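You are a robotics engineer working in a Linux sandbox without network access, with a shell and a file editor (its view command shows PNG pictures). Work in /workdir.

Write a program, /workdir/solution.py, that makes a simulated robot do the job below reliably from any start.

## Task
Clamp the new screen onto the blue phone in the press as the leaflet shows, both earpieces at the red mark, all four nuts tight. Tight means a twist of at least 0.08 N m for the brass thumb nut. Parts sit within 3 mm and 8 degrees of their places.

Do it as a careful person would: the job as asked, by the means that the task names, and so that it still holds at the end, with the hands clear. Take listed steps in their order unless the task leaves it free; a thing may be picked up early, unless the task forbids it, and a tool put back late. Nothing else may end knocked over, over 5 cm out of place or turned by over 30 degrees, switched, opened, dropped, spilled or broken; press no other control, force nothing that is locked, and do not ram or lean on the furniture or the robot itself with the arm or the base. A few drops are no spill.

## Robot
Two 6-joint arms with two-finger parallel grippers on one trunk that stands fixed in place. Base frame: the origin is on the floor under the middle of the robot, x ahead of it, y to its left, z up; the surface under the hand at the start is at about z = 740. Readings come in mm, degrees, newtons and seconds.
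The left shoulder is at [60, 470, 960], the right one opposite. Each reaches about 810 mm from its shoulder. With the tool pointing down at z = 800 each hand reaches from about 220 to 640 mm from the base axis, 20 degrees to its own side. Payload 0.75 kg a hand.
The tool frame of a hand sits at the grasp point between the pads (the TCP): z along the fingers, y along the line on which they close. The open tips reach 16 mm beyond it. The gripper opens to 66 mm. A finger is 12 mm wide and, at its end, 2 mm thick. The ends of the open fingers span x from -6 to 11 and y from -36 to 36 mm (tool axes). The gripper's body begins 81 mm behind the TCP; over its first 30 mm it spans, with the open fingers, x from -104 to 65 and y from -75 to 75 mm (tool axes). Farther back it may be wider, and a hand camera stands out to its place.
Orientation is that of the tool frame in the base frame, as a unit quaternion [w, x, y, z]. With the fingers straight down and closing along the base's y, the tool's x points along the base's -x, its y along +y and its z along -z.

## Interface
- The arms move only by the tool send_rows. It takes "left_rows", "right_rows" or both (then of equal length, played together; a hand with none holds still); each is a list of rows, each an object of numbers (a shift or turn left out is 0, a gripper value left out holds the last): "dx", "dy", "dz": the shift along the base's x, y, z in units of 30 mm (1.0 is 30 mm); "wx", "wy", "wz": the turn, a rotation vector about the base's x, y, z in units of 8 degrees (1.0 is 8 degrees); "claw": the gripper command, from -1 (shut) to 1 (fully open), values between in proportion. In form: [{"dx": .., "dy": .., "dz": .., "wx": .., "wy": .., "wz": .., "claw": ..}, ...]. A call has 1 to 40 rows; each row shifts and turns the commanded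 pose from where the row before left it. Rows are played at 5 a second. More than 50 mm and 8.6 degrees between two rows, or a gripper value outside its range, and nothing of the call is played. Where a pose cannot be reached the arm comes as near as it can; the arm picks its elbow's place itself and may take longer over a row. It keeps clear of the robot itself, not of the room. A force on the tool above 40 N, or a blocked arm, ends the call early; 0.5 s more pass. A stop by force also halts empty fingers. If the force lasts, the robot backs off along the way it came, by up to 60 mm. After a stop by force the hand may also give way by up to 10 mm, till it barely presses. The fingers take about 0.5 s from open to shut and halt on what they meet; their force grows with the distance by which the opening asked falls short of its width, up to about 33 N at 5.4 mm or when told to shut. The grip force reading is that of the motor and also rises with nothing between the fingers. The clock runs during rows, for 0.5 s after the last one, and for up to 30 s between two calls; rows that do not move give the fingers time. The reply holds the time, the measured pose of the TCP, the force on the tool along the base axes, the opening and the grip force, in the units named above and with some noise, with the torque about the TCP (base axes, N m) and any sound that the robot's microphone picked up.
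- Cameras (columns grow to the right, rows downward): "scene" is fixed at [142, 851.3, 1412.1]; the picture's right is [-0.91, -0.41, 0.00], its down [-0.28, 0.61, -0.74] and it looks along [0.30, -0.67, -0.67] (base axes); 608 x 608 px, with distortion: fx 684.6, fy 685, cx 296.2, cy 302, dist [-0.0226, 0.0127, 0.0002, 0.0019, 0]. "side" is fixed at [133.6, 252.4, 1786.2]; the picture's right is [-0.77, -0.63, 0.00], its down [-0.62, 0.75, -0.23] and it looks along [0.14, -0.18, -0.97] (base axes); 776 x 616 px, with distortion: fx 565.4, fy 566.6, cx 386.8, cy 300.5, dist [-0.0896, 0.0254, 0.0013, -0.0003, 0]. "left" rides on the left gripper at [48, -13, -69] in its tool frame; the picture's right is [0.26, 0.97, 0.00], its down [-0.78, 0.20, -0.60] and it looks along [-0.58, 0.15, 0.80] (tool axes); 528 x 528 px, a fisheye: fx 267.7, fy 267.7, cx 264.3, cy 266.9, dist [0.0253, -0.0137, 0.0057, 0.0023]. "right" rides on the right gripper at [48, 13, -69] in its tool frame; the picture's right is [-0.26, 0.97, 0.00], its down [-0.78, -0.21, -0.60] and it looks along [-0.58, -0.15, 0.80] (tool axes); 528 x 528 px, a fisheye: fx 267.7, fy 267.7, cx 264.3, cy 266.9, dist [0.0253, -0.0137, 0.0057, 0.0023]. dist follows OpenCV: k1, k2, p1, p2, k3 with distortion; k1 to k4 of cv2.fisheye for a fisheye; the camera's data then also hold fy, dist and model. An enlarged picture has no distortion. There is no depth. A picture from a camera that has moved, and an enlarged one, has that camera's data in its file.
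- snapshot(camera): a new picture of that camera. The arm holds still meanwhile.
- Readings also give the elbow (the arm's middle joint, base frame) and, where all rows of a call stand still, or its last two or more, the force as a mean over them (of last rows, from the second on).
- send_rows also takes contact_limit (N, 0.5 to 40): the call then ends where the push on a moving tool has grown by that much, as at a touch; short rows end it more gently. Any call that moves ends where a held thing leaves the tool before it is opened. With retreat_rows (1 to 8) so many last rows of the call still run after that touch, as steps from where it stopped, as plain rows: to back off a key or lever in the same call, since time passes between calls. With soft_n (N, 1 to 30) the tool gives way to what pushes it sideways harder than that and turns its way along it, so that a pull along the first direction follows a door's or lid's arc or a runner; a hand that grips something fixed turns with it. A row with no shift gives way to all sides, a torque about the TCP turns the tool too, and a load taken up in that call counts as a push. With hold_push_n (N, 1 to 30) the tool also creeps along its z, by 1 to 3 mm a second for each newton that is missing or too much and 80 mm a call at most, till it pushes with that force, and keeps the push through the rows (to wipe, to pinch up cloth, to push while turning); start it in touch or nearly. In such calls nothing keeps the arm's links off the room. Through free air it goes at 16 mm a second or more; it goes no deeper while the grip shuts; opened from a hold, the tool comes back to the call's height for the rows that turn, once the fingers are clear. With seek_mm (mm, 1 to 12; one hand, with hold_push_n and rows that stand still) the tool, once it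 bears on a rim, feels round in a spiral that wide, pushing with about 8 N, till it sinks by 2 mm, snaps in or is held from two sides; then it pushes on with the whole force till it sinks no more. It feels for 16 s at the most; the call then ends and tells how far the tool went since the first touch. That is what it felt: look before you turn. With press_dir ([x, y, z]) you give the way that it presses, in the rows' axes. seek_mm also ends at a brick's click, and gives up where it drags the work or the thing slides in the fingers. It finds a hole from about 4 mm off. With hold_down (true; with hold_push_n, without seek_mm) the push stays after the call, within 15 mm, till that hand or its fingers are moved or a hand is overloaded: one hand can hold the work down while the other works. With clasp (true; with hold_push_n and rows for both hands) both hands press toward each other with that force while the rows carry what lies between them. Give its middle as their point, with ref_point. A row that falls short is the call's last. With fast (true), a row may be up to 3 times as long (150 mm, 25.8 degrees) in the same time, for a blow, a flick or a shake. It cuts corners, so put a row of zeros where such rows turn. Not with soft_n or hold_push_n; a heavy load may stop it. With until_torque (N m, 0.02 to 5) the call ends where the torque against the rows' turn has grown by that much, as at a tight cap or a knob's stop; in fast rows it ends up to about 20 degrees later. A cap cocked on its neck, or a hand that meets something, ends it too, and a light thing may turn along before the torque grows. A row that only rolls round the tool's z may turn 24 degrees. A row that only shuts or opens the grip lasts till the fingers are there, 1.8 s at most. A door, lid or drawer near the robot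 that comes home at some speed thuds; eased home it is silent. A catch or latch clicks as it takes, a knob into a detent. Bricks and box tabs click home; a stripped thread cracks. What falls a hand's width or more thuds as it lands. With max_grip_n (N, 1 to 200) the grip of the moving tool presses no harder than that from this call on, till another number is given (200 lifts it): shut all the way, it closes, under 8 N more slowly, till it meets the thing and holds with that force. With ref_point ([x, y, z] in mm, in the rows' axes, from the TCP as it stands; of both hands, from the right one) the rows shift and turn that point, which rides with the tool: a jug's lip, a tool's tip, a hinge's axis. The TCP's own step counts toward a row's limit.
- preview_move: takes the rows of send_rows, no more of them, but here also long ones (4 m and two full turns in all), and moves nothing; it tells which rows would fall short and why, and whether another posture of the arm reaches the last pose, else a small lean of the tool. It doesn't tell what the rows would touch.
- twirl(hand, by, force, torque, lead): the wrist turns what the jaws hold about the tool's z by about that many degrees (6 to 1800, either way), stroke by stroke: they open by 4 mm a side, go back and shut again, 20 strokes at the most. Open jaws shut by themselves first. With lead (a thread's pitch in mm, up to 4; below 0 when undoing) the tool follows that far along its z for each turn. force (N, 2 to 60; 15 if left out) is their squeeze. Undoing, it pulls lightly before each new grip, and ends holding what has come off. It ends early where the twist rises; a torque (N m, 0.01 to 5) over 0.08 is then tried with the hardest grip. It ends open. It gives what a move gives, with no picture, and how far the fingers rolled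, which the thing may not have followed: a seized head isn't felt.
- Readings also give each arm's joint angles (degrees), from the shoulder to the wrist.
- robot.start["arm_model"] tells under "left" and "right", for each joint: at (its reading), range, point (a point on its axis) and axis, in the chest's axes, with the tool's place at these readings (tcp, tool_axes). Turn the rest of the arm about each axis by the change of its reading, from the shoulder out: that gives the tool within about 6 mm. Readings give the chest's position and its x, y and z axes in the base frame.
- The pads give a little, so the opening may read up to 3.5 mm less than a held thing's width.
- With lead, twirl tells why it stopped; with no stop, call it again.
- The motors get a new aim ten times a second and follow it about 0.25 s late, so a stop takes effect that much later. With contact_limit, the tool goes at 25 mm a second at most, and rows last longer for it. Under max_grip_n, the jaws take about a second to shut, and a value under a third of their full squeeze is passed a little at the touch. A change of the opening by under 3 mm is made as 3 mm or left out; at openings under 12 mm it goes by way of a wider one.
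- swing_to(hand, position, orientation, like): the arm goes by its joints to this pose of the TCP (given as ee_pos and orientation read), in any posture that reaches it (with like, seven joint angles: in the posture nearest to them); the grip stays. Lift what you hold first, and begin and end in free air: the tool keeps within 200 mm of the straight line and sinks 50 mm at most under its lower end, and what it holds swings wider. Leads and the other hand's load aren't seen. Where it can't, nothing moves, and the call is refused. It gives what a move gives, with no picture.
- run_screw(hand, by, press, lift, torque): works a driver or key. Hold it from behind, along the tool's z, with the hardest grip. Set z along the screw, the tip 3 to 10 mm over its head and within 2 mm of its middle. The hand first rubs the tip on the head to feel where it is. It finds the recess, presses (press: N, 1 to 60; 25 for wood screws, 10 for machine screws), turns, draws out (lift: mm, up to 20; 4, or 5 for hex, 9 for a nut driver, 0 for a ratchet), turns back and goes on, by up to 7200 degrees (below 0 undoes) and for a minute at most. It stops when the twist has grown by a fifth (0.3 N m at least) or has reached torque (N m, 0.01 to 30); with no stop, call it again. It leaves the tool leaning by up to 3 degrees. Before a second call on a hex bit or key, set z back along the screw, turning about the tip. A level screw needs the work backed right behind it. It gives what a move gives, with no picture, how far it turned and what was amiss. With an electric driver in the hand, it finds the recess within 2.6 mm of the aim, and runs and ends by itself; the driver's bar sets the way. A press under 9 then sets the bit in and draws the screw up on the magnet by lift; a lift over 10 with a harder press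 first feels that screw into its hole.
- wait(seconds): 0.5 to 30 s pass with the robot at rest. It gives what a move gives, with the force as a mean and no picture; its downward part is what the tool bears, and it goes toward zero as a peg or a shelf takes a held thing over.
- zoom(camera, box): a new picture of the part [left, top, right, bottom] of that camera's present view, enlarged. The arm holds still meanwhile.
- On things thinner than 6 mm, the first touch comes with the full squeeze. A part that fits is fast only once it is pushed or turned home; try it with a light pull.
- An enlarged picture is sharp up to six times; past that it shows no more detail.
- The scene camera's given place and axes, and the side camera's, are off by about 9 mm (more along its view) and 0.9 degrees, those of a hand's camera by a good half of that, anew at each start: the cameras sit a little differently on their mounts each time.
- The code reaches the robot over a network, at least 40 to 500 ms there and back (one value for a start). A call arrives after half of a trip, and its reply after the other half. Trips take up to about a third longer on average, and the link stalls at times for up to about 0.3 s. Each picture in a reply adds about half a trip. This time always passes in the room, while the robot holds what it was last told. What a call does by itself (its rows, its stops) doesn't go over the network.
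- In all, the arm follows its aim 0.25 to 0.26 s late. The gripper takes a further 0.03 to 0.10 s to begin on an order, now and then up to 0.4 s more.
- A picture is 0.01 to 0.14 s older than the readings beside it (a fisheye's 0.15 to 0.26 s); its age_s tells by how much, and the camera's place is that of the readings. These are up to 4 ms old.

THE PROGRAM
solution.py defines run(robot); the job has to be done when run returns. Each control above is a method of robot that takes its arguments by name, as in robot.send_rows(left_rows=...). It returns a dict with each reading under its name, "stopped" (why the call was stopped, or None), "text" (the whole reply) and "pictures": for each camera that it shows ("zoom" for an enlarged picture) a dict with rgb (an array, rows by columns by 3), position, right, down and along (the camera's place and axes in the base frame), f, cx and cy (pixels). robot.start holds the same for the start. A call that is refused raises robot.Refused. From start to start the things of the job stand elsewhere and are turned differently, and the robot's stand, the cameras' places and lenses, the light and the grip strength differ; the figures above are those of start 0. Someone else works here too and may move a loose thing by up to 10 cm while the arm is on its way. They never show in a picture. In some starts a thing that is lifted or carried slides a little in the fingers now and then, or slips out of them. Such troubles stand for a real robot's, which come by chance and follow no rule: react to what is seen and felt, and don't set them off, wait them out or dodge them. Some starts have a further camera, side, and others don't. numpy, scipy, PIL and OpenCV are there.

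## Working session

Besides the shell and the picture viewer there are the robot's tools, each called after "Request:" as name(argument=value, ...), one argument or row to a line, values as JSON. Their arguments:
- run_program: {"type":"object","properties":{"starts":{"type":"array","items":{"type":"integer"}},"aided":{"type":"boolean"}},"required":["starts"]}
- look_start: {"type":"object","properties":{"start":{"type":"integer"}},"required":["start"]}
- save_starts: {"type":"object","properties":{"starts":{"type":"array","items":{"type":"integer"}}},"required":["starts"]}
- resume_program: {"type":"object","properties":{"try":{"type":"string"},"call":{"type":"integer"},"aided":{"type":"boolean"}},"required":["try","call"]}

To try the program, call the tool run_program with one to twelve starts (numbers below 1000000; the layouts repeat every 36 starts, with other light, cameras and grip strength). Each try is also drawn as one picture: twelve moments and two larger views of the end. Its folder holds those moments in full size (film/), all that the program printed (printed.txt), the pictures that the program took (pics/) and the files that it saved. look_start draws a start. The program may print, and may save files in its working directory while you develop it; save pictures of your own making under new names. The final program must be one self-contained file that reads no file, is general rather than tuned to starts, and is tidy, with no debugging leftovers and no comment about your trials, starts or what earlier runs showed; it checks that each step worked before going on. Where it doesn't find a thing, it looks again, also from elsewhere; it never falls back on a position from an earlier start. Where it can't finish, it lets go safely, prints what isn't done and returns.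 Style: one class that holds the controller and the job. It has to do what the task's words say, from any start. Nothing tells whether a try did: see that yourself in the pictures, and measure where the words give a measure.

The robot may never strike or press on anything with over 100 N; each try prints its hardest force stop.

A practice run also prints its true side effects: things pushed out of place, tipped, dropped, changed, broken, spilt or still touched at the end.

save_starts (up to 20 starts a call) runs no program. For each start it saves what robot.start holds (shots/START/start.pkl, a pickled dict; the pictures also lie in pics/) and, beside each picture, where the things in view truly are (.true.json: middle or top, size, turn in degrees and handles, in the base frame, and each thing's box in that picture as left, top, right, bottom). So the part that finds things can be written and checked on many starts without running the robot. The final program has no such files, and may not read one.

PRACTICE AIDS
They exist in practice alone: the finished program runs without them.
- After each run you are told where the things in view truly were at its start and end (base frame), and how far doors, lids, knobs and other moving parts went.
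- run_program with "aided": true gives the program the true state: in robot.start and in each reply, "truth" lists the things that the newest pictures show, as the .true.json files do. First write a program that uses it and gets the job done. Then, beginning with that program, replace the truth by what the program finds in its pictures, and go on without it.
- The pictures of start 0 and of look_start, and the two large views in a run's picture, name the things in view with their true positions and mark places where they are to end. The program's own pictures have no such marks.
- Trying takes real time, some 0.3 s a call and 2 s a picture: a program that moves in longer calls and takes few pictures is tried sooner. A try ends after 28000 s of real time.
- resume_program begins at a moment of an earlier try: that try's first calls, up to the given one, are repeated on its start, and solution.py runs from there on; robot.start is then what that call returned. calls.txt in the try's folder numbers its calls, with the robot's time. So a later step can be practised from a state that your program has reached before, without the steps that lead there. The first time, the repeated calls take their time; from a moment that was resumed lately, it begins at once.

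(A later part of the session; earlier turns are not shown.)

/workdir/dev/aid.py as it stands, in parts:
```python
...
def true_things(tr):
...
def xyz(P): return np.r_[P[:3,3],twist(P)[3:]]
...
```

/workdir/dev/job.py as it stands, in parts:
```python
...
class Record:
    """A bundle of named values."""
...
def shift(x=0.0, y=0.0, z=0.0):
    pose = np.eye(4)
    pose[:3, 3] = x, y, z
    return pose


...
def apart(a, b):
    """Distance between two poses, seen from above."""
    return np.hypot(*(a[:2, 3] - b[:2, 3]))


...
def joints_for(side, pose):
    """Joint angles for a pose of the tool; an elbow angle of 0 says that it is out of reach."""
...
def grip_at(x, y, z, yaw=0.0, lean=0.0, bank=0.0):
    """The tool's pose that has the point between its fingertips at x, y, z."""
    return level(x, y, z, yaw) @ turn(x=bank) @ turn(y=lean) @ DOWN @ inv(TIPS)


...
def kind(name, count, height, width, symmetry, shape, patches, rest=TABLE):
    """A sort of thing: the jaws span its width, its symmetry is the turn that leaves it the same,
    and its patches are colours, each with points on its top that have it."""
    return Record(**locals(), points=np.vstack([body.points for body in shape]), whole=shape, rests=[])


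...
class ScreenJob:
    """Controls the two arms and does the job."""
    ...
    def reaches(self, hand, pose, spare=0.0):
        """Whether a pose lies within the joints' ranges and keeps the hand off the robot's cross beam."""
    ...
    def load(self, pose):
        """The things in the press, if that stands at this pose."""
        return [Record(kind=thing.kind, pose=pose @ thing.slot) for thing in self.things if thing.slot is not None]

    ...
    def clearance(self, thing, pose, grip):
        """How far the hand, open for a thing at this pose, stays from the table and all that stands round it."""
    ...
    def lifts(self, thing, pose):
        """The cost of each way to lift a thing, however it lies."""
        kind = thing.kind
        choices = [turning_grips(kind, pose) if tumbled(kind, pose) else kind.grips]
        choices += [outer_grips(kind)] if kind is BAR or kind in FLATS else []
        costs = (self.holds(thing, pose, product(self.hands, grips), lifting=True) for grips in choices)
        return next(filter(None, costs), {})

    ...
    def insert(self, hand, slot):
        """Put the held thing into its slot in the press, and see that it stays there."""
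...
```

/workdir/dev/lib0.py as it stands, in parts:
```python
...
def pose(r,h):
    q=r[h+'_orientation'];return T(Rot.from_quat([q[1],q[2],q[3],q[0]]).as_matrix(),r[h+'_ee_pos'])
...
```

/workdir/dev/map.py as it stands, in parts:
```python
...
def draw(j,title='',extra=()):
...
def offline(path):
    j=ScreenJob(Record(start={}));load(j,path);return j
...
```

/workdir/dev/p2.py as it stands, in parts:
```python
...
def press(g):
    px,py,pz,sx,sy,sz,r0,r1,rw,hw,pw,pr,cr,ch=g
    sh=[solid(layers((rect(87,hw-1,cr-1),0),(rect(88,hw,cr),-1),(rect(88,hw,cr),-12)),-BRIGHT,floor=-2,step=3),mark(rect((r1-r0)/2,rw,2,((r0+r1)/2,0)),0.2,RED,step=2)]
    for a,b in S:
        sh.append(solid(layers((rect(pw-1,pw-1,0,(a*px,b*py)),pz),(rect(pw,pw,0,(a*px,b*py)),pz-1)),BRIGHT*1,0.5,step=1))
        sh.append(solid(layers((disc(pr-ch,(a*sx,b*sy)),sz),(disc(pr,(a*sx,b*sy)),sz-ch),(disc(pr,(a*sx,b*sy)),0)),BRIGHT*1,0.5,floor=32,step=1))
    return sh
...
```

```bash
cd /workdir; cat src/c_look.py src/d_find.py; cat dev/aid.py; cat dev/mk.sh; cat dev/full.py | head -80
```

```text
    # ------------------------------------------------------------------ looking

    def camera(self, hand):
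        return self.tool(hand) @ hand.mount

    def look(self, hand):
        pic = self.robot.snapshot(camera=hand.side)['pictures'][hand.side]
        if hand.cast is None:
            hand.lens, hand.cast = pic, colour_cast(pic)
        return balance(pic, hand.cast)

    def close_up(self, hand, points, margin=10):
        """An enlarged picture of the region round these points."""
        pixels = project(hand.lens, carry(inv(self.camera(hand)), points))
        size = hand.lens['rgb'].shape[0]
        low, high = np.clip(pixels.min(0), 0, size), np.clip(pixels.max(0), 0, size)
        half = np.clip((high - low).max() / 2 + margin, 45, 190)
        middle = np.clip((low + high) / 2, half, size - half)
        frame = [int(v) for v in (*(middle - half), *(middle + half))]
        return balance(self.robot.zoom(camera=hand.side, box=frame)['pictures']['zoom'], hand.cast)

    def measure(self, hand, pic, shape, guess, spread, others=(), span=3):
        """Fit a shape whose outline may be off by span from a guess; place is where it is found.

        spread is how far the guess may be off, along and about level axes at its heading.
        """
        camera = self.camera(hand)
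        others = [([solid(layers(*finger(self.opening(hand), sign))) for sign in (-1, 1)], inv(hand.mount)),
                  *((other.kind.shape, inv(camera) @ other.pose) for other in others)]
        weights = np.kron(np.eye(2), (turn(z=-heading(guess)) @ guess)[:3, :3]) / np.array(spread)[:, None]
        spans = [less for less in SPANS if less <= span]
        seen = fit(pic, shape, inv(camera) @ guess, weights.T @ weights, others, spans)
        seen.place = camera @ seen.pose
        return seen

    def viewpoints(self, hand, point, distances, leans):
        """Poses of the tool, clear of all on the table, from which its camera has a free sight of a point."""
        for distance, lean, yaw in product(distances, leans, range(-180, 180, 30)):
            for toward in np.radians(np.arange(0, 360, 45) if lean else [0]):
                direction = np.cos(toward), np.sin(toward), -1 / np.tan(np.radians(max(lean, 1e-6)))
                ahead = MOUNT[hand.side][:3, 3] + distance * SIGHT
                pose = shift(*point) @ pointing(np.array(direction), yaw) @ shift(*-ahead)
                if pose[2, 3] > PRESS_TOP + 90 and 200 < pose[0, 3] < point[0] + 30 and self.reaches(hand, pose, 8):
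                    yield pose

    def view(self, hand, spot, distance=270, yaw=0, leans=(0, 14, 28, 40)):
        """Point the hand's camera at a spot on the table, at the first lean that the arm can; tell whether it can."""
        for lean in leans:
            views = list(self.viewpoints(hand, (*spot, TABLE), [distance], [lean]))
            if views:
                best = min(views, key=lambda pose: np.linalg.norm(gap(pose, turn(z=yaw) @ DOWN)[3:]))
                self.travel(hand, best, still=2)
                return True
        return False

    # ------------------------------------------------------------------ calibrating

    def load(self, pose):
        """The things in the press, if that stands at this pose."""
        return [Record(kind=thing.kind, pose=pose @ thing.slot) for thing in self.things if thing.slot is not None]

    def sight_press(self, hand, error):
        """Measure the press, which may be off by error, and keep the sighting for the calibration."""
        pic = self.look(hand)
        guesses = self.stands[-1:] + [guess for _, guess in search(pic, self.camera(hand), PRESS, PRESS_TOP, 3.5)]
        spread = np.array([3, 3, 3, 1, 1, 1]) * error / 3
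        fits = [self.measure(hand, pic, PRESS.shape, guess, spread, self.load(guess), error) for guess in guesses]
        best = max(fits, key=lambda seen: seen.hits, default=None)
        if best is None or best.share < 0.55 or best.hits < 60:
            return False
        if not self.stands or self.things:
            self.note_press(best.place)
        blur = np.linalg.inv(best.info) + np.diag(np.square([0.2, 0.2, 0.25, 0.15, 0.15, 0.08]))
        self.sightings.append(Record(hand=hand, joints=self.joints(hand) - hand.offsets, pose=best.pose,
                                     weight=np.linalg.cholesky(np.linalg.inv(blur)).T, stand=len(self.stands) - 1))
        self.calibrate()
        return True

    def note_press(self, place):
        """Give the press a new stand if it is seen well away from its last one."""
        place = level(*place[:2, 3], PRESS_TOP, heading(place))
        if not self.stands or np.abs(gap(place, self.stands[-1]) / [4, 4, 1, 1, 1, 2.5]).max() > 1:
            self.stands.append(place)
            self.calibrate()

    def calibrate(self):
        """Fit the joints' offsets, the cameras' mounts and each stand of the press to all sightings."""
        def misses(values):
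            arms, stands = values[:24].reshape(2, 12), values[24:].reshape(-1, 3)
            rows = [(arms / [1.5, 1, 1, 3, 3, 3, 4, 4, 10, 0.5, 0.5, 0.5]).ravel() / 1.5,
                    (values[24:] - start[24:]) / 50]
            for seen in self.sightings:
                side, arm, (x, y, yaw) = seen.hand.side, arms[self.hands.index(seen.hand)], stands[seen.stand]
                camera = chain(side, seen.joints + arm[:6])[0] @ MOUNT[side] @ untwist(arm[6:])
                rows.append(seen.weight @ twist(inv(camera @ seen.pose) @ level(x, y, PRESS_TOP, yaw)))
            return np.concatenate(rows)

        start = np.concatenate([np.r_[hand.offsets, twist(inv(MOUNT[hand.side]) @ hand.mount)] for hand in self.hands]
                               + [(*stand[:2, 3], heading(stand)) for stand in self.stands])
        values = least_squares(misses, start, loss='soft_l1', f_scale=2, max_nfev=12, ftol=1e-4).x
        for hand, arm in zip(self.hands, values[:24].reshape(2, 12)):
            hand.offsets, hand.mount = arm[:6], MOUNT[hand.side] @ untwist(arm[6:])
        self.stands = [level(x, y, PRESS_TOP, yaw) for x, y, yaw in values[24:].reshape(-1, 3)]
        self.press.pose = self.stands[-1]
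        for thing in self.things:
            if thing.slot is not None:
                thing.pose = self.press.pose @ thing.slot

    def find_press(self, hand):
        spots = [stand[:2, 3] for stand in self.stands[-1:]] + LOOKOUTS
        if not any(self.view(hand, spot) and self.sight_press(hand, 15) for spot in spots):
            raise Trouble(f'the {hand.side} camera does not find the press')

    def study_press(self, hand, count):
        """Find the press, and sight it from postures that are as unlike each other as can be."""
        self.find_press(hand)
        views = list(self.viewpoints(hand, self.press.pose[:3, 3], (200, 260), (0, 14, 28)))
        if len(views) < 20:
            views += self.viewpoints(hand, self.press.pose[:3, 3], (200, 260, 320), (40, 50))
        postures = np.array([joints_for(hand.side, pose) for pose in views]) * POSTURE
        tried = [self.joints(hand) * POSTURE]
        for _ in range(3 * count):
            k = np.linalg.norm(postures[:, None] - tried, axis=2).min(1).argmax()
            tried.append(postures[k])
            if self.reaches(hand, views[k]):
                self.travel(hand, views[k], still=2)
                count -= self.sight_press(hand, 12 if len(tried) < 5 else 6)
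            if not count:
                return
        raise Trouble(f'the {hand.side} camera does not see the press well enough')

    # ------------------------------------------------------------------ finding

    def all_of(self, kind):
        return [thing for thing in self.things if thing.kind.name == kind.name]

    def missing(self):
        return [kind for kind in PARTS if len(self.all_of(kind)) < kind.count]

    def measure_fallen(self, hand, pic, thing, shape, guess, spread, span):
        """Measure a part among its neighbours; only a little of its outline is excused for being hidden."""
        seen = self.measure(hand, pic, shape, guess, spread, self.neighbours(thing, guess), span)
        seen.share = min(seen.share, 1.25 * seen.hits / len(outline(shape, seen.pose).points))
        return seen

    def refine(self, hand, pic, thing, piled):
        """Fit a part that is found as if it lay level; on other things it may slant."""
        kind, guess = thing.kind, thing.pose
        if piled:
            seen = max((self.measure_fallen(hand, pic, thing, kind.shape, guess @ turn(x=roll), [3, 3, 10, 8, 8, 4], 6)
                        for roll in ([0] if kind.rests else [0, -25, 25])), key=lambda seen: seen.share)
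            seen.place = shift(z=np.clip(TABLE - underside(kind, seen.place), 0, 5)) @ seen.place
        else:
            seen = self.measure(hand, pic, kind.shape, guess, [3, 3, 1.5, 0.5, 0.5, 4])
            seen.place = level(*seen.place[:2, 3], guess[2, 3], heading(seen.place))
        thing.pose, thing.merit = seen.place, thing.merit * seen.share
        return thing

    def scan(self, spot, yaw):
        """Look at a spot; note where the table is bare, and return what may be the missing parts."""
        hand = self.hands[int(spot[1] < 0)]
        self.call_on(hand)
        if not self.view(hand, spot, yaw=yaw):
            return []
        pic, camera, found = self.look(hand), self.camera(hand), []
        find = partial(Record, slot=None, eye=camera[:3, 3])
        near = np.linalg.norm(GRID - camera[:3, 3], axis=2) < 400
        self.bare |= near & coloured(top_view(pic, camera, GRID), BARE)
        occupied = covered([self.press, *self.trays, *self.things])
        for kind in self.missing() + [BAR_ON_EDGE] * bool(self.trays and BAR in self.missing()):
            if self.trays and kind.rests:
                found += [find(kind=kind, pose=pose, merit=score)
                          for score, pose in blobs(pic, camera, kind, self.all_of(kind))]
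            for rest in (*LEDGES[:3], PRESS_TOP + places(kind)[0][0][2, 3]) if self.trays else [kind.rest]:
                for score, guess in search(pic, camera, kind, rest, 2 if kind in FLATS else 1.5):
                    piled = bool(self.trays) and (footprint(kind, guess) & occupied).any()
                    if piled or rest == (TABLE if self.trays else kind.rest):
                        found.append(self.refine(hand, pic, find(kind=kind, pose=guess, merit=score), piled))
        return found

    def is_new(self, thing):
        """Whether a find is none of the known things; only a part that has fallen lies on others."""
        if not self.trays:
            return (footprint(thing.kind, thing.pose) & covered([self.press, *self.things])).sum() <= 5
        sight = unit(thing.pose[:3, 3] - thing.eye)
        return thing.pose[2, 3] > TABLE - 4 and all(
            np.linalg.norm(np.cross(other.pose[:3, 3] - thing.eye, sight)) > 14
            for other in self.things if other.slot is None or other.kind not in FLATS)

    def inspect(self, thing, yaw):
        """Take a close, slanting look at what may be a fallen small part, to tell whether it is and how it lies."""
        kind, hand, eye = thing.kind, self.hands[int(thing.pose[1, 3] < 0)], thing.eye
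        sight, occupied = unit(centroid(kind, thing.pose) - eye), covered([self.press, *self.trays, *self.things])
        spots = [np.r_[(eye + sight * (height + kind.height / 2 - eye[2]) / sight[2])[:2], height] for height in LEDGES]
        spots = [spot for spot in spots if spot[2] == TABLE or (footprint(kind, shift(*spot), 10) & occupied).any()]
        thing.merit = 0.0
        self.call_on(hand)
        if not self.view(hand, spots[0][:2], 210, yaw, (28, 40, 14)):
            return thing
        pic = self.close_up(hand, np.vstack([spot + prism(rect(25, 25), 0, 20) for spot in spots]))
        camera = self.camera(hand)
        for spot in spots:
            for guess in match(pic, camera, kind, spot, self.all_of(kind)):
                free = spot[2] == TABLE and not (footprint(kind, guess.pose) & occupied).any()
                spread, span = ([2, 2, 2, 3, 3, 3], 2) if free else ([4, 4, 4, 8, 8, 8], 3)
                seen = self.measure_fallen(hand, pic, thing, kind.whole, guess.pose, spread, span)
                astray = 0 if free else np.linalg.norm(np.cross(centroid(kind, seen.place) - eye, sight))
                merit = 0.7 * seen.share + 0.3 * guess.score - 0.02 * max(0, astray - 8)
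                if merit > thing.merit:
                    base = seen.place @ inv(guess.rest)
                    thing.pose = level(*base[:2, 3], TABLE, heading(base)) @ guess.rest if free else seen.place
                    thing.merit, thing.eye = merit, camera[:3, 3]
        return thing

    def sift(self, finds, yaw):
        """The first of these finds that proves, at a closer look, to be the missing part."""
        tried = []
        for thing in sorted(finds, key=lambda thing: -thing.merit):
            if len(tried) < 4 and self.is_new(thing) and all(apart(thing.pose, pose) > 25 for pose in tried):
                tried.append(thing.pose)
                closer = [self.inspect(thing, yaw)] if thing.kind.rests else self.scan(thing.pose[:2, 3], yaw)
                least = 0.62 if thing.kind.rests else 0.5
                for find in sorted(closer, key=lambda find: -find.merit):
                    if find.merit > least and apart(find.pose, thing.pose) < 40 and self.is_new(find):
                        return find
        return None

    def rounds(self):
        """Rounds of looks at the table about the press: the spots, and how the hand is turned."""
        x, y, _ = self.stands[0][:3, 3]
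        spots = [(max(270, x + dx), y + dy) for dx, dy in
                 ((-150, 110), (-150, 310), (50, 310), (50, 110), (50, -110), (50, -310), (-150, -310), (-150, -110))]
        return [(sorted(spots, key=lambda spot: spot[1] < 0), yaw) for yaw in (0, 60, -60)]

    def find_parts(self):
        found = []
        for spots, yaw in self.rounds():
            found += [thing for spot in spots for thing in self.scan(spot, yaw)]
            for thing in sorted(found, key=lambda thing: (PARTS.index(thing.kind), -thing.merit)):
                if thing.merit > 0.55 and thing.kind in self.missing()[:1] and self.is_new(thing):
                    self.things.append(thing)
            if not self.missing():
                self.trays = [Record(kind=TRAY, pose=thing.pose) for thing in self.things if thing.kind in FLATS]
                self.bare |= covered([self.press, *self.trays, *self.things], 15)
                return
        raise Trouble(f'a {self.missing()[0].name} is not to be found')

    def find_again(self, thing, last_seen):
        """Look for a part that is lost, first where it was last seen, then all round the press."""
        self.things = [other for other in self.things if other is not thing]
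        for spots, yaw in [([last_seen[:2, 3]], yaw) for yaw in (0, 80, -80)] + self.rounds():
            found = self.sift([find for spot in spots for find in self.scan(spot, yaw)], yaw)
            if found:
                self.things.append(found)
                self.bare |= covered([found], 15)
                return found
        raise Trouble(f'the {thing.kind.name} is not to be found')
"""Development helpers: truth seeds, state pickles."""
import pickle,time,os
from job import *
import job,resource
resource.setrlimit(resource.RLIMIT_DATA,(2200<<20,2200<<20))
np.set_printoptions(precision=2,suppress=True,linewidth=220)
KINDS={'screen press':PRESS,'orange corner stop':STOP,'green rubber pad':GREEN_PAD,'open blue phone':PHONE,'white screen bezel':BEZEL,'new phone screen':SCREEN,'yellow rubber pad':YELLOW_PAD,'pressure plate':PLATE,'red clamp bar':BAR,'brass thumb nut':NUT}
def true_things(tr):
    tr=tr['things'] if isinstance(tr,dict) else tr;out=[]
    for t in tr:
        k=KINDS.get(t['name'])
        if k is None: continue
        x,y,_=t['centre'];z=t['foot_top_z'][0]
        if k is PRESS: P=level(x,y,752,t['yaw']+90)
        elif k is STOP: P=level(x,y,z,t['yaw']+180)@shift(-7,-7)
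        elif k in (BAR,NUT): P=level(x,y,z,t['yaw'])
        else: P=level(x,y,752.5 if abs(z-752.5)<1 else z,t['yaw']+90)
        out.append(Record(kind=k,pose=P,slot=None))
    return out
ALL=[PRESS,STOP,BAR,NUT]+FLATS+[BAR_ON_EDGE]
class P(pickle.Pickler):
    def persistent_id(s,o):
        for i,k in enumerate(ALL):
            if o is k: return i
class U(pickle.Unpickler):
    def persistent_load(s,i): return ALL[i]
    def find_class(s,m,n): return Record if n in('SimpleNamespace','Record') else super().find_class(m,n)
def save(j,name):
    d={k:v for k,v in j.__dict__.items() if k not in('robot',) and not callable(v)}
    P(open(name+'.pkl','wb')).dump(d);print('SAVED',name,'t',j.now['time_s'],'call',j.calls)
def load(j,path):
    d=U(open(path,'rb')).load()
    if 'time_s' in j.now: assert abs(j.now['time_s']-d['now']['time_s'])<1.0,('wrong call',j.now['time_s'],d['now']['time_s'])
    j.__dict__.update(d)
    for t in j.trays: t.kind=TRAY
    for h in j.hands:
        if not hasattr(h,'friction'): h.friction=FRICTION.copy();h.slack=np.zeros(6)
    for t in j.things:
        if not hasattr(t,'slot'): t.slot=inv(j.press.pose)@t.pose if t.seated else None
def xyz(P): return np.r_[P[:3,3],twist(P)[3:]]
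def drawfit(pic,shape,pose,others=(),k=1.5):
    im=cv2.resize(np.ascontiguousarray(pic['rgb'][:,:,::-1]),None,fx=k,fy=k,interpolation=cv2.INTER_CUBIC)
    rim=outline(shape,pose,others)
    if len(rim.points)<2: return im
    miss,rows,scale,strength,seen=find_edges(pic,rim,pose,0.6)
    for p,m,s,sc in zip(project(pic,carry(pose,rim.points)),miss,strength,scale):
        q=(p+0.5)*k-0.5
        if 0<=q[0]<im.shape[1] and 0<=q[1]<im.shape[0]:
            cv2.circle(im,(int(q[0]*16),int(q[1]*16)),18,(0,255,0) if s>0.3 and abs(m)<max(0.9,0.5*sc) else (255,0,255),-1,cv2.LINE_AA,4)
    return im
import inspect
class Dev(ScreenJob):
    n=0;goal=None;verbose=True
    def __init__(self,robot):
        self.calls=0;me=self
        class Proxy:
            start=robot.start;Refused=robot.Refused
            def __getattr__(s,name):
                def f(**k):
                    me.calls+=1;return getattr(robot,name)(**k)
                return f
        super().__init__(Proxy())
    def keep(self,tag):
        self.state_no=getattr(self,'state_no',0)+1;save(self,f'c{self.calls}')
    def make(self,m):
        self.keep('');g=m.way[1];aside=m.step.__name__=='lay_aside'
        print(f"== t{self.now['time_s']:.0f}",m.thing.kind.name,m.way[0].side[0].upper(),'tilt%.0f'%tilt(m.thing.pose),g.style or 'NUDGE','cost %.0f'%m.cost,'from',xyz(m.thing.pose)[[0,1,2,5]].round(),*(('to',xyz(m.goal)[[0,1,5]].round()) if aside else ('slot',xyz(m.goal)[[0,1,2,5]].round())))
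        super().make(m)
    def tighten(self,hand,nut,grip):
        self.keep('');print(f"== t{self.now['time_s']:.0f} tighten",hand.side,xyz(nut.slot)[:3]);super().tighten(hand,nut,grip)
    def tug(self,*a):
        self.keep('');super().tug(*a)
    def knurl(self,hand,nut):
        a=super().knurl(hand,nut)
        if self.rolled: self.steps_log.append(f'{self.rolled[1]*100:.0f}/{(self.angle-a)%10:.1f}')
        self.angle=a;return a
    def roll(self,hand,angle,*a,**k):
        r=super().roll(hand,angle,*a,**k);self.rolled=(angle,r-getattr(self,'fric',0));return r
    def wrench(self,hand,nut,f):
        self.steps_log=[];self.rolled=None;self.fric=f
        try: r=super().wrench(hand,nut,f)
        finally: print('   steps',' '.join(self.steps_log))
        print(f"   wrench {r} friction {f:.2f} wound {self.wound(hand):.0f}",self.opening(hand));return r
    def spin(self,hand,nut):
        super().spin(hand,nut);print(f"   spin {nut.slot[2,3]:.1f} wound {self.wound(hand):.0f} seen z {nut.pose[2,3]-PRESS_TOP:.1f}",self.opening(hand))
    def find_again(self,thing,last_seen):
        f=super().find_again(thing,last_seen)
        print('   found',f.kind.name,xyz(f.pose)[:3].round(1),'tilt %.0f'%tilt(f.pose),'EDGE'*(f.kind is BAR_ON_EDGE),round(f.merit,2),f"t{self.now['time_s']:.0f}");return f
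    def resume(self,path,call=None):
        load(self,path)
        if call: self.calls=call
        steps=ScreenJob.steps(self)
        self.steps=lambda: ([('shift',lambda:self.shift_press([self.press],self.awkwardness))] if all(t.slot is None for t in self.things) else [])+steps[1:]
    def measure(self,hand,pic,shape,guess,spread,others=(),span=3):
        seen=super().measure(hand,pic,shape,guess,spread,others,span);pics=[pic]
        tag=inspect.stack(0)[1].function
        if tag in('scan','refine','measure_fallen','<listcomp>','sight_press','knurl','inspect'): return seen
        if tag=='<genexpr>':
            if spread[0]>5 : return seen
            tag='aim_at'
        camera=self.camera(hand);name=([k.name for k in ALL if k.shape is shape or getattr(k,'whole',0) is shape]+['?'])[0]
        others=[([solid(layers(*finger(self.opening(hand),s))) for s in(-1,1)],inv(hand.mount))]+[(t.kind.shape,inv(camera)@t.pose) for t in others]
        Dev.n+=1;os.makedirs('fits',exist_ok=True)
        im=drawfit(pics[0],shape,seen.pose,others)
        cv2.putText(im,f'{Dev.n} {tag} {name} {seen.share:.2f} t{self.now["time_s"]:.0f}',(5,22),0,0.7,(0,255,255),2)
        cv2.imwrite(f'fits/{Dev.n:03d}.jpg',im,[cv2.IMWRITE_JPEG_QUALITY,85])
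        print(f'  [{Dev.n}] t{self.now["time_s"]:.0f} {tag} {name[:6]} {seen.share:.2f}/{seen.hits:.0f}',twist(inv(guess)@seen.place).round(1))
        return seen
    def snap(self,hand,tag,points=None):
        Dev.n+=1;os.makedirs('fits',exist_ok=True)
        pic=self.look(hand) if points is None else self.close_up(hand,points)
        im=cv2.resize(np.ascontiguousarray(pic['rgb'][:,:,::-1]),None,fx=1.5,fy=1.5,interpolation=cv2.INTER_CUBIC)
        cv2.putText(im,f'{Dev.n} {tag}',(5,22),0,0.7,(0,255,255),2);cv2.imwrite(f'fits/{Dev.n:03d}.jpg',im)
    def aim_at(self,hand,slot):
        Dev.goal=super().aim_at(hand,slot);return Dev.goal
    def let_go(self,hand):
        Dev.goal=None;super().let_go(hand)
    def shut_jaws(self,hand,f):
        super().shut_jaws(hand,f);print('   shut',self.opening(hand),self.now[hand.side+'_finger_force'])
    def pull(self,hand,path):
        print(f"== t{self.now['time_s']:.0f} pull",hand.side,xyz(path[0])[[0,1,5]],'->',xyz(path[-1])[[0,1,5]]);t=self.tool(hand)
        self.pull_log=[]
        try: super().pull(hand,path)
        finally: print('   forces',*[','.join(map(str,f)) for f in self.pull_log])
        print('   pulled',gap(t,self.tool(hand)).round(1),self.opening(hand),f"t{self.now['time_s']:.0f}")
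    def inspect(self,thing,yaw):
        before=Record(kind=thing.kind,pose=thing.pose,merit=thing.merit,eye=thing.eye,slot=None);self.zoomed=None
        super().inspect(thing,yaw)
        hand=self.hands[int(before.pose[1,3]<0)];Dev.n+=1
        print(f'  [{Dev.n}] t{self.now["time_s"]:.0f} inspect {before.merit:.2f}',xyz(before.pose)[:3].round(),f'-> {thing.merit:.2f}',xyz(thing.pose)[:3].round(),f'tilt {tilt(thing.pose):.0f}')
        if self.zoomed is not None:
            os.makedirs('fits',exist_ok=True);im=drawfit(self.zoomed,thing.kind.whole,inv(self.camera(hand))@thing.pose)
            cv2.putText(im,f'{Dev.n} inspect {thing.merit:.2f} tilt {tilt(thing.pose):.0f}',(5,22),0,0.7,(0,255,255),2);cv2.imwrite(f'fits/{Dev.n:03d}.jpg',im)
            self.before=before;self.zoomed={k:v for k,v in self.zoomed.items() if k!='image'};P(open(f'i{Dev.n:03d}.pkl','wb')).dump({k:v for k,v in self.__dict__.items() if k!='robot' and not callable(v)})
        self.zoomed=None;return thing
    def close_up(self,*a,**k):
        pic=super().close_up(*a,**k)
        if inspect.stack(0)[1].function=='inspect': self.zoomed=pic
        return pic
    def go(self,hand,*a,**k):
        super().go(hand,*a,**k)
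        if inspect.stack(0)[1].function=='pull': self.pull_log.append(np.round(self.now[hand.side+'_force']).astype(int).tolist())
    def sight_press(self,hand,error=3.0):
        r=super().sight_press(hand,error)
        if self.things: print('   sight',r,xyz(self.press.pose)[[0,1,5]])
        return r
def traced(name):
    def f(self,hand,*a,**k):
        r=getattr(ScreenJob,name)(self,hand,*a,**k)
        if Dev.goal is not None and hand.held and Dev.verbose: print(f'     {name:7s}',twist(inv(Dev.goal)@self.held_at(hand)).round(1),np.round(self.now[hand.side+'_force']))
        return r
    return f
for name in('steer','settle','lower','wiggle'): setattr(Dev,name,traced(name))
def logged_drive(self,hand,waypoints,speed,*a,**k):
    before=self.joints(hand)-hand.offsets;prev=(waypoints[-2]-hand.offsets if len(waypoints)>1 else before);old=hand.aim.copy()
    r=ScreenJob.drive(self,hand,waypoints,speed,*a,**k)
    st=[f.function for f in inspect.stack(0)[1:5]]
    with open('drives.pkl','ab') as f: pickle.dump(dict(t=self.now['time_s'],side=hand.side,before=before,prev=prev,goal=waypoints[-1]-hand.offsets,old=old,aim=hand.aim.copy(),after=self.joints(hand)-hand.offsets,slack=hand.slack.copy(),friction=hand.friction.copy(),who=st,held=hand.held and hand.held.kind.name,speed=speed),f)
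    return r
Dev.drive=logged_drive
#!/bin/bash
# mk.sh [RUNDIR STATE [CALL]]
cd /workdir; python3 dev/build.py
if [ -n "$1" ]; then sed "s|#RESUME|j.resume('/workdir/runs/$1/$2.pkl',${3:-None})|" dev/full.py > solution.py; else cp dev/full.py solution.py; fi
import sys; sys.path.insert(0,'/workdir/dev')
from aid import *
def run(robot):
    j=Dev(robot)
    #RESUME
    try: j.work()
    except Exception:
        import traceback;traceback.print_exc(file=sys.stdout)
    print('END t',j.now['time_s'],'calls',j.calls,'cpu',round(time.process_time()),'rss',resource.getrusage(0).ru_maxrss>>10)
    print('\n'*3000)
```

```bash
cd /workdir; python3 dev/map.py 060_start23/c78.pkl 060_start28/c75.pkl; cp /tmp/a.png /tmp/b.png; python3 dev/map.py 060_start23/c175.pkl 060_start28/c549.pkl; python3 -c "
import cv2,numpy as np
cv2.imwrite('/tmp/a.png',np.vstack([cv2.imread('/tmp/b.png'),cv2.imread('/tmp/a.png')]))"; grep -v '^ *fit\|^$' runs/060_start23/printed.txt | tail -15 | cut -c1-220
```

```text
  [13] t345 locate corner 1.00/175 [-0.8 -0.2 -0.  -0.3  0.2  0. ]
SAVED c175 t 345.2 call 175
== t345 corner stop L tilt0 (7, 90, 0, 0) cost 16 from [ 454.  331.  740. -168.] slot [ 70. -38.   0.  90.]
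  [14] t353 locate corner 0.99/156 [-0.6 -1.3 -1.1 -0.1 -0.2 -1.3]
   shut 28.8 33.1
  [15] t365 check_hold corner 0.95/108 [ 0.5 -0.4  0.1 -0.1 -0.3  0.1]
  [16] t371 check_hold corner 0.98/112 [-0.1  0.5 -3.3 -2.3  0.3  0.6]
  [17] t371 aim_at press 0.71/141 [-0.   1.   0.3 -0.2  0.  -0.1]
     settle  [ 0.3  0.5 16.2  0.  -0.   0. ] [ 4. -2. -6.]
     lower   [ 0.2 -0.8  7.7 -0.1  0.2  0.2] [-11.   5.   2.]
     wiggle  [-0.4 -0.9 -0.5 -0.1  0.3  0.2] [-2.  2.  5.]
  [18] t382 check_hold corner 0.99/113 [ 0. -0. -0. -0. -0.  0.]
  [19] t386 locate corner 1.00/158 [-0.5 -0.9 -0.1 -0.1  0.   0.3]
Stopped because there is no way to get the corner stop into the press. Not done: fitting the corner stops, fitting the green pad, fitting the phone, fitting the bezel, fitting the screen, fitting the yellow pad, fitting 
END t 397.9 calls 207 cpu 49 rss 168
```

View /tmp/a.png

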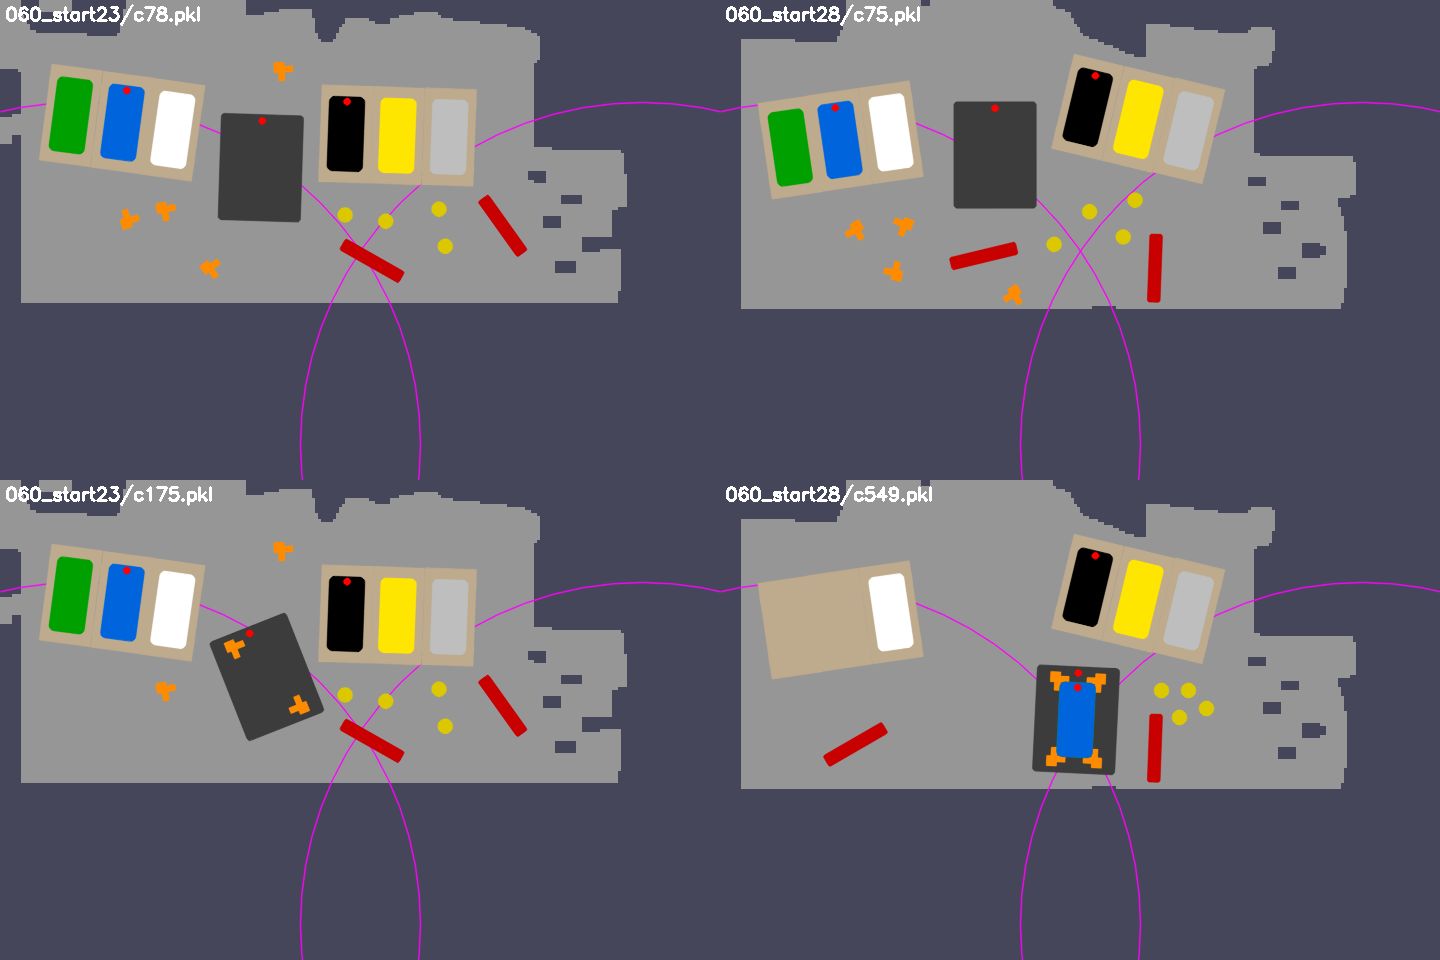

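```bash
cd /workdir; cat > /tmp/far.py <<'E'
import sys;sys.path.insert(0,'/workdir/dev')
from map import *
for f in ('060_start23/c78.pkl','060_start23/c175.pkl','060_start28/c75.pkl','060_start28/c549.pkl'):
    j=offline('/workdir/runs/'+f);print(f,xyz(j.press.pose)[[0,1,5]],[h.offsets.round(1) for h in j.hands])
    for t in j.things:
        if t.slot is None:
            reach=[(h,g) for h in j.hands for g in t.kind.grips if all(j.reaches(h,shift(z=z)@t.pose@g.pose,5) for z in(0,50))]
            L=j.lifts(t,t.pose)
            if len(L)<10: print('  ',t.kind.name,xyz(t.pose)[[0,1,5]].round(),'reach',len(reach),'lifts',len(L),[(h.side[0],g.style,round(c)) for (h,g),c in sorted(L.items(),key=lambda a:a[1])[:3]])
E
python3 /tmp/far.py
```

```text
060_start23/c78.pkl [521.27 166.07  -1.8 ] [array([ 0.9,  0.3, -0.1, -3.3, -1.1,  2.3]), array([-0.7,  0.3, -0.9,  2.4, -0.2,  1. ])]
   corner stop [ 688.  136. -176.] reach 0 lifts 0 []
060_start23/c175.pkl [472.52 156.    21.55] [array([ 0.9,  0.3, -0.1, -3.3, -1.1,  2.3]), array([-0.7,  0.3, -0.9,  2.4, -0.2,  1. ])]
   corner stop [ 688.  136. -176.] reach 0 lifts 0 []
060_start28/c75.pkl [542.41 142.29   0.05] [array([-0.2,  0. ,  0.1, -0.7,  2.3,  2.5]), array([ 0. ,  0.4, -0.7,  0.6,  2.3,  1.5])]
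   screen [622. -12. -14.] reach 0 lifts 0 []
060_start28/c549.pkl [401.06   7.37  -2.79] [array([-0.2,  0. ,  0.2, -0.8,  2.3,  2.7]), array([ 0. ,  0.3, -0.6,  0.6,  2.3,  1.5])]
   screen [622. -12. -14.] reach 0 lifts 0 []
```

```bash
cd /workdir; ls shots | tr '\n' ' '; cat > /tmp/far2.py <<'E'
import sys;sys.path.insert(0,'/workdir/dev')
from map import *
def test(f,kind,ways):
    j=offline('/workdir/runs/'+f);print(f,xyz(j.press.pose)[[0,1,5]])
    t=max((t for t in j.things if t.kind is kind and t.slot is None),key=lambda t:t.pose[0,3])
    out=[]
    for (x,y,z,yaw),dy,lean,bank in ways:
        lift=5*abs(np.sin(np.radians(lean)))+0.2*abs(bank)
        g=grip_at(x,y,z+lift,yaw+dy,lean,bank)
        for h in j.hands:
            if all(j.reaches(h,shift(z=z_)@t.pose@g,5) for z_ in(0,50)):
                q=joints_for(h.side,t.pose@g)
                out.append((abs(dy)+abs(bank)+abs(lean),h.side[0],x,z,yaw,dy,lean,bank,round(j.clearance(t,t.pose,g),1),q.round()[[2,3,4,5]]))
    print(len(out),sum(o[8]>1 for o in out))
    for o in [o for o in sorted(out,key=lambda o:o[0]) if o[8]>1][:14]: print('   ',*o)
    for o in [o for o in sorted(out,key=lambda o:o[0]) if o[8]<=1][:4]: print('  X',*o)
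S=[(3.5, 7, 7, 0), (3.5, 7, 7, 180), (7, 3.5, 7, 90), (7, 3.5, 7, 270)]
S+= [(x,y,12,w) for x,y,_,w in S]
for f in('060_start23/c78.pkl','060_start23/c175.pkl'):
    test(f,STOP,product(S,(0,-10,10,-20,20),(-49,-46,-42,-35,35,42,46,49),(0,-10,10)))
for f in('060_start28/c75.pkl','060_start28/c549.pkl'):
    test(f,SCREEN,product([(x,0,z,w) for x in(-28,-36,-42) for z in(-6.5,0) for w in(0,180)],(0,-6,6),(-53,-49,-46,-42,-35,35,42,46,49,53),(0,-5,5)))
E
python3 /tmp/far2.py
```

```text
0 1 10 11 12 13 14 15 16 17 2 3 4 5 6 7 8 9 060_start23/c78.pkl [521.27 166.07  -1.8 ]
86 40
    52 l 3.5 7 180 0 -42 -10 4.5 [ 44. -33.  34.  63.]
    52 l 3.5 7 180 -10 -42 0 4.0 [ 41. -32.  36.  48.]
    52 l 3.5 12 180 0 -42 -10 8.0 [ 44. -33.  34.  63.]
    52 l 3.5 12 180 -10 -42 0 7.6 [ 41. -32.  36.  48.]
    55 l 3.5 7 180 -10 -35 -10 9.0 [ 38. -10.  38.  33.]
    55 l 3.5 12 0 -20 35 0 9.0 [  37.  -13.   41. -158.]
    55 l 3.5 12 180 -10 -35 -10 9.0 [ 38. -10.  38.  33.]
    56 l 3.5 12 180 0 -46 -10 3.6 [ 48. -44.  30.  74.]
    56 l 3.5 12 180 -10 -46 0 3.3 [ 47. -41.  31.  57.]
    62 l 3.5 7 0 -20 42 0 3.7 [  50.  -24.   26. -147.]
    62 l 3.5 7 180 -10 -42 -10 6.6 [ 49. -23.  26.  46.]
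    62 l 3.5 7 180 -20 -42 0 5.6 [ 47. -22.  28.  31.]
    62 l 3.5 12 0 -20 42 0 8.7 [  50.  -23.   27. -147.]
    62 l 3.5 12 180 -10 -42 -10 9.0 [ 49. -22.  26.  45.]
  X 52 l 3.5 7 0 0 42 10 -1.4 [  46.  -35.   33. -115.]
  X 52 l 3.5 7 0 -10 42 0 -1.7 [  44.  -33.   35. -130.]
  X 52 l 3.5 12 0 0 42 10 -1.4 [  46.  -35.   33. -115.]
  X 52 l 3.5 12 0 -10 42 0 -1.7 [  44.  -33.   35. -130.]
060_start23/c175.pkl [472.52 156.    21.55]
86 55
    52 l 3.5 7 180 0 -42 -10 9.0 [ 44. -33.  34.  63.]
    52 l 3.5 7 180 -10 -42 0 9.0 [ 41. -32.  36.  48.]
    52 l 3.5 12 0 0 42 10 3.4 [  46.  -35.   33. -115.]
    52 l 3.5 12 0 -10 42 0 3.5 [  44.  -33.   35. -130.]
    52 l 3.5 12 180 0 -42 -10 9.0 [ 44. -33.  34.  63.]
    52 l 3.5 12 180 -10 -42 0 9.0 [ 41. -32.  36.  48.]
    55 l 3.5 7 0 -10 35 10 9.0 [  41.  -10.   36. -146.]
    55 l 3.5 7 180 -10 -35 -10 9.0 [ 38. -10.  38.  33.]
    55 l 3.5 12 0 -10 35 10 9.0 [  41.  -10.   36. -146.]
    55 l 3.5 12 0 -20 35 0 9.0 [  37.  -13.   41. -158.]
    55 l 3.5 12 180 -10 -35 -10 9.0 [ 38. -10.  38.  33.]
    56 l 3.5 7 180 0 -46 -10 8.8 [ 48. -44.  30.  74.]
    56 l 3.5 7 180 -10 -46 0 7.8 [ 47. -42.  31.  58.]
    56 l 3.5 12 180 0 -46 -10 9.0 [ 48. -44.  30.  74.]
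  X 52 l 3.5 7 0 0 42 10 0.5 [  46.  -35.   33. -115.]
  X 52 l 3.5 7 0 -10 42 0 0.7 [  44.  -33.   35. -130.]
  X 56 l 3.5 7 0 0 46 10 0.0 [  49.  -46.   30. -103.]
  X 56 l 3.5 7 0 -10 46 0 -5.4 [  49.  -44.   30. -120.]
060_start28/c75.pkl [542.41 142.29   0.05]
271 190
    40 l -42 -6.5 180 0 35 5 3.7 [  39.  -22.   42. -133.]
    40 l -42 0 180 0 35 5 3.7 [  39.  -22.   43. -133.]
    41 l -42 0 180 -6 35 0 6.0 [  38.  -22.   44. -141.]
    42 l -36 0 180 0 42 0 5.9 [  41.  -37.   40. -123.]
    42 l -42 -6.5 0 0 -42 0 5.1 [ 42. -37.  40.  58.]
    42 l -42 -6.5 180 0 42 0 2.7 [  44.  -39.   39. -120.]
    42 l -42 0 0 0 -42 0 5.1 [ 42. -37.  40.  58.]
    42 l -42 0 180 0 42 0 2.7 [  44.  -38.   39. -121.]
    46 l -36 -6.5 0 0 -46 0 6.0 [ 44. -45.  37.  65.]
    46 l -36 -6.5 180 0 46 0 4.2 [  46.  -46.   36. -113.]
    46 l -36 -6.5 180 -6 35 5 6.0 [  39.  -17.   40. -143.]
    46 l -36 0 0 0 -46 0 6.0 [ 44. -44.  37.  64.]
    46 l -36 0 180 0 46 0 4.2 [  46.  -46.   36. -113.]
    46 l -36 0 180 -6 35 5 6.0 [  39.  -17.   40. -143.]
  X 47 l -42 -6.5 180 0 42 5 -0.3 [  49.  -37.   33. -118.]
  X 47 l -42 0 180 0 42 5 -0.3 [  49.  -36.   33. -119.]
  X 49 l -36 -6.5 180 0 49 0 0.0 [  49.  -54.   33. -105.]
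  X 49 l -42 -6.5 180 0 49 0 0.0 [  52.  -56.   33. -102.]
060_start28/c549.pkl [401.06   7.37  -2.79]
270 118
    40 l -42 -6.5 180 0 35 5 3.1 [  39.  -22.   42. -133.]
    40 l -42 0 180 0 35 5 6.0 [  39.  -22.   43. -133.]
    41 l -42 0 180 -6 35 0 6.0 [  38.  -22.   44. -141.]
    42 l -42 -6.5 0 0 -42 0 3.2 [ 42. -37.  40.  58.]
    42 l -42 0 0 0 -42 0 3.2 [ 42. -37.  40.  58.]
    46 l -36 -6.5 0 0 -46 0 6.0 [ 44. -45.  37.  65.]
    46 l -36 -6.5 180 -6 35 5 1.1 [  39.  -17.   40. -143.]
    46 l -36 0 0 0 -46 0 6.0 [ 44. -44.  37.  64.]
    46 l -36 0 180 -6 35 5 4.3 [  39.  -17.   40. -143.]
    46 l -42 -6.5 0 0 -46 0 2.3 [ 47. -47.  36.  67.]
    46 l -42 -6.5 0 -6 -35 -5 6.0 [ 40. -17.  40.  37.]
    46 l -42 -6.5 180 -6 35 5 4.3 [  43.  -18.   38. -142.]
    46 l -42 0 0 0 -46 0 2.3 [ 47. -46.  36.  67.]
    46 l -42 0 0 -6 -35 -5 6.0 [ 40. -17.  40.  37.]
  X 42 l -36 0 180 0 42 0 -2.6 [  41.  -37.   40. -123.]
  X 42 l -42 -6.5 180 0 42 0 -3.5 [  44.  -39.   39. -120.]
  X 42 l -42 0 180 0 42 0 0.1 [  44.  -38.   39. -121.]
  X 46 l -36 -6.5 180 0 46 0 -4.7 [  46.  -46.   36. -113.]
```

Request:
save_starts(
  starts=[18,19,20,21,22,23,24,25,26,27,28,29],
)

```text
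shots/18: start.pkl, pics/000_scene.true.json, pics/000_right.true.json, pics/000_left.true.json, pics/000_side.true.json
shots/19: start.pkl, pics/000_scene.true.json, pics/000_right.true.json, pics/000_left.true.json, pics/000_side.true.json
shots/20: start.pkl, pics/000_scene.true.json, pics/000_right.true.json, pics/000_left.true.json, pics/000_side.true.json
shots/21: start.pkl, pics/000_scene.true.json, pics/000_right.true.json, pics/000_left.true.json, pics/000_side.true.json
shots/22: start.pkl, pics/000_scene.true.json, pics/000_right.true.json, pics/000_left.true.json, pics/000_side.true.json
shots/23: start.pkl, pics/000_scene.true.json, pics/000_right.true.json, pics/000_left.true.json, pics/000_side.true.json
shots/24: start.pkl, pics/000_scene.true.json, pics/000_right.true.json, pics/000_left.true.json, pics/000_side.true.json
shots/25: start.pkl, pics/000_scene.true.json, pics/000_right.true.json, pics/000_left.true.json, pics/000_side.true.json
shots/26: start.pkl, pics/000_scene.true.json, pics/000_right.true.json, pics/000_left.true.json, pics/000_side.true.json
shots/27: start.pkl, pics/000_scene.true.json, pics/000_right.true.json, pics/000_left.true.json, pics/000_side.true.json
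shots/28: start.pkl, pics/000_scene.true.json, pics/000_right.true.json, pics/000_left.true.json, pics/000_side.true.json
shots/29: start.pkl, pics/000_scene.true.json, pics/000_right.true.json, pics/000_left.true.json, pics/000_side.true.json
```

```bash
cd /workdir; ls shots/3 shots/3/pics; python3 -c "
import json
d=json.load(open('shots/3/pics/000_scene.true.json'));print(type(d));print(json.dumps(d)[:1500])"
```

```text
shots/3:
pics
start.pkl

shots/3/pics:
000_left.json
000_left.png
000_left.true.json
000_right.json
000_right.png
000_right.true.json
000_scene.json
000_scene.png
000_scene.true.json
000_side.json
000_side.png
000_side.true.json
<class 'dict'>
{"time_s": 0.0, "things": [{"name": "screen press", "centre": [559.0, 93.0, 772.0], "size": [136.0, 176.0, 65.0], "yaw": -97.0, "tilt": 0, "foot_top_z": [740.0, 805.0], "box": [193, 238, 268, 332]}, {"name": "orange corner stop", "centre": [440.0, 408.0, 752.0], "size": [30.0, 30.0, 24.0], "yaw": -8.0, "tilt": 0, "foot_top_z": [740.0, 764.0], "box": [152, 420, 174, 443]}, {"name": "orange corner stop", "centre": [403.0, 34.0, 752.0], "size": [30.0, 30.0, 24.0], "yaw": 164.0, "tilt": 0, "foot_top_z": [740.0, 764.0], "box": [320, 298, 338, 319]}, {"name": "orange corner stop", "centre": [388.0, 469.0, 752.0], "size": [30.0, 30.0, 24.0], "yaw": -123.0, "tilt": 0, "foot_top_z": [740.0, 764.0], "box": [147, 463, 169, 487]}, {"name": "orange corner stop", "centre": [399.0, 100.0, 752.0], "size": [30.0, 30.0, 24.0], "yaw": 45.0, "tilt": 0, "foot_top_z": [740.0, 764.0], "box": [308, 328, 314, 339]}, {"name": "green rubber pad", "centre": [634.0, 429.0, 754.0], "size": [58.0, 123.0, 3.0], "yaw": -102.0, "tilt": 0, "foot_top_z": [753.0, 756.0], "box": [58, 337, 114, 402]}, {"name": "open blue phone", "centre": [616.0,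 345.0, 757.0], "size": [58.0, 123.0, 8.0], "yaw": -102.0, "tilt": 0, "foot_top_z": [753.0, 760.0], "box": [100, 314, 156, 376]}, {"name": "white screen bezel", "centre": [597.0, 261.0, 754.0], "size": [58.0, 123.0, 2.0], "yaw": -102.0, "tilt": 0, "foot_top_z": [753.0, 755.0], "box": [141, 294, 197, 353]}, {"name": "new phone screen", "centre": [564.0, -44.0, 754.0], "size
```

```bash
cd /workdir; cat > dev/truelay.py <<'E'
import sys,json,glob;sys.path.insert(0,'/workdir/dev')
from map import *
def truth(n):
    out=[]
    for f in sorted(glob.glob(f'/workdir/shots/{n}/pics/*.true.json')):
        for t in true_things(json.load(open(f))):
            if not any(o.kind is t.kind and apart(o.pose,t.pose)<5 for o in out): out.append(t)
    return out
if __name__=='__main__':
    ims=[]
    for n in range(30):
        T=truth(n);j=ScreenJob(Record(start={}));j.press=[t for t in T if t.kind is PRESS][0];j.things=[t for t in T if t.kind is not PRESS]
        j.trays=[Record(kind=TRAY,pose=t.pose) for t in j.things if t.kind in FLATS];j.bare[:]=True
        far=lambda k:max(min(np.hypot(*(t.pose[:3,3]-s)[:2]) for s in SHOULDER.values()) for t in j.things if t.kind in k)
        few=[(t.kind.name[-6:],len(j.lifts(t,t.pose))) for t in j.things]
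        print(n,len(T),xyz(j.press.pose)[[0,1,5]].round(),'far stop %.0f bar %.0f nut %.0f flat %.0f'%(far([STOP]),far([BAR]),far([NUT]),far(FLATS)),[f for f in few if f[1]<12])
        ims.append(cv2.resize(draw(j,str(n))[:380],None,fx=.5,fy=.5,interpolation=cv2.INTER_AREA))
    cv2.imwrite('/tmp/a.png',np.vstack([np.hstack(ims[k:k+5]) for k in range(0,30,5)]))
E
python3 dev/truelay.py
```

```text
0 16 [367. 159.   7.] far stop 305 bar 478 nut 557 flat 629 []
1 16 [465.  55. 178.] far stop 422 bar 333 nut 489 flat 603 []
2 16 [486.  38.  -2.] far stop 502 bar 399 nut 498 flat 614 []
3 16 [559.  93.  -7.] far stop 553 bar 527 nut 550 flat 660 []
4 16 [472.  53.  -9.] far stop 376 bar 458 nut 528 flat 632 []
5 16 [504.  -5.   2.] far stop 533 bar 455 nut 476 flat 631 []
6 16 [533.  53.   0.] far stop 548 bar 443 nut 555 flat 659 []
7 16 [473.  -2.  -3.] far stop 508 bar 512 nut 478 flat 574 []
8 16 [465.  -4.  -7.] far stop 510 bar 395 nut 458 flat 582 []
9 16 [484. 107.   4.] far stop 407 bar 526 nut 503 flat 604 []
10 16 [419.  52.   2.] far stop 487 bar 410 nut 504 flat 587 []
11 16 [437.  53.  -4.] far stop 496 bar 400 nut 457 flat 600 []
12 16 [433.  15.   1.] far stop 445 bar 495 nut 384 flat 536 []
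13 16 [538. -17.  -1.] far stop 534 bar 459 nut 489 flat 652 []
14 16 [530.  48.   8.] far stop 453 bar 498 nut 561 flat 670 []
15 16 [444.  63.   3.] far stop 639 bar 425 nut 527 flat 632 [('r stop', 9)]
16 16 [501. 110.   3.] far stop 389 bar 452 nut 539 flat 599 []
17 16 [540. 141.  -3.] far stop 443 bar 481 nut 562 flat 671 [('screen', 11)]
18 16 [472.  50.  12.] far stop 697 bar 520 nut 534 flat 608 [('r stop', 5)]
19 16 [481.  40.   5.] far stop 510 bar 390 nut 542 flat 546 []
20 16 [519. -50.  -4.] far stop 545 bar 408 nut 526 flat 663 []
21 16 [495.  91.  -3.] far stop 533 bar 499 nut 548 flat 650 []
22 16 [479. -58.  -7.] far stop 537 bar 298 nut 434 flat 596 []
23 16 [517. 163.  -2.] far stop 710 bar 541 nut 585 flat 681 [('r stop', 0)]
24 16 [517. -12.  -2.] far stop 526 bar 464 nut 562 flat 632 []
25 16 [530.  41.  -7.] far stop 614 bar 478 nut 566 flat 625 []
26 16 [554. -12.   0.] far stop 523 bar 485 nut 576 flat 654 []
27 16 [462.  98.  -1.] far stop 630 bar 487 nut 552 flat 605 []
28 16 [549. 140.   0.] far stop 447 bar 456 nut 600 flat 727 [('screen', 0)]
29 16 [528. 104.  -6.] far stop 436 bar 464 nut 552 flat 698 [('screen', 4)]
```

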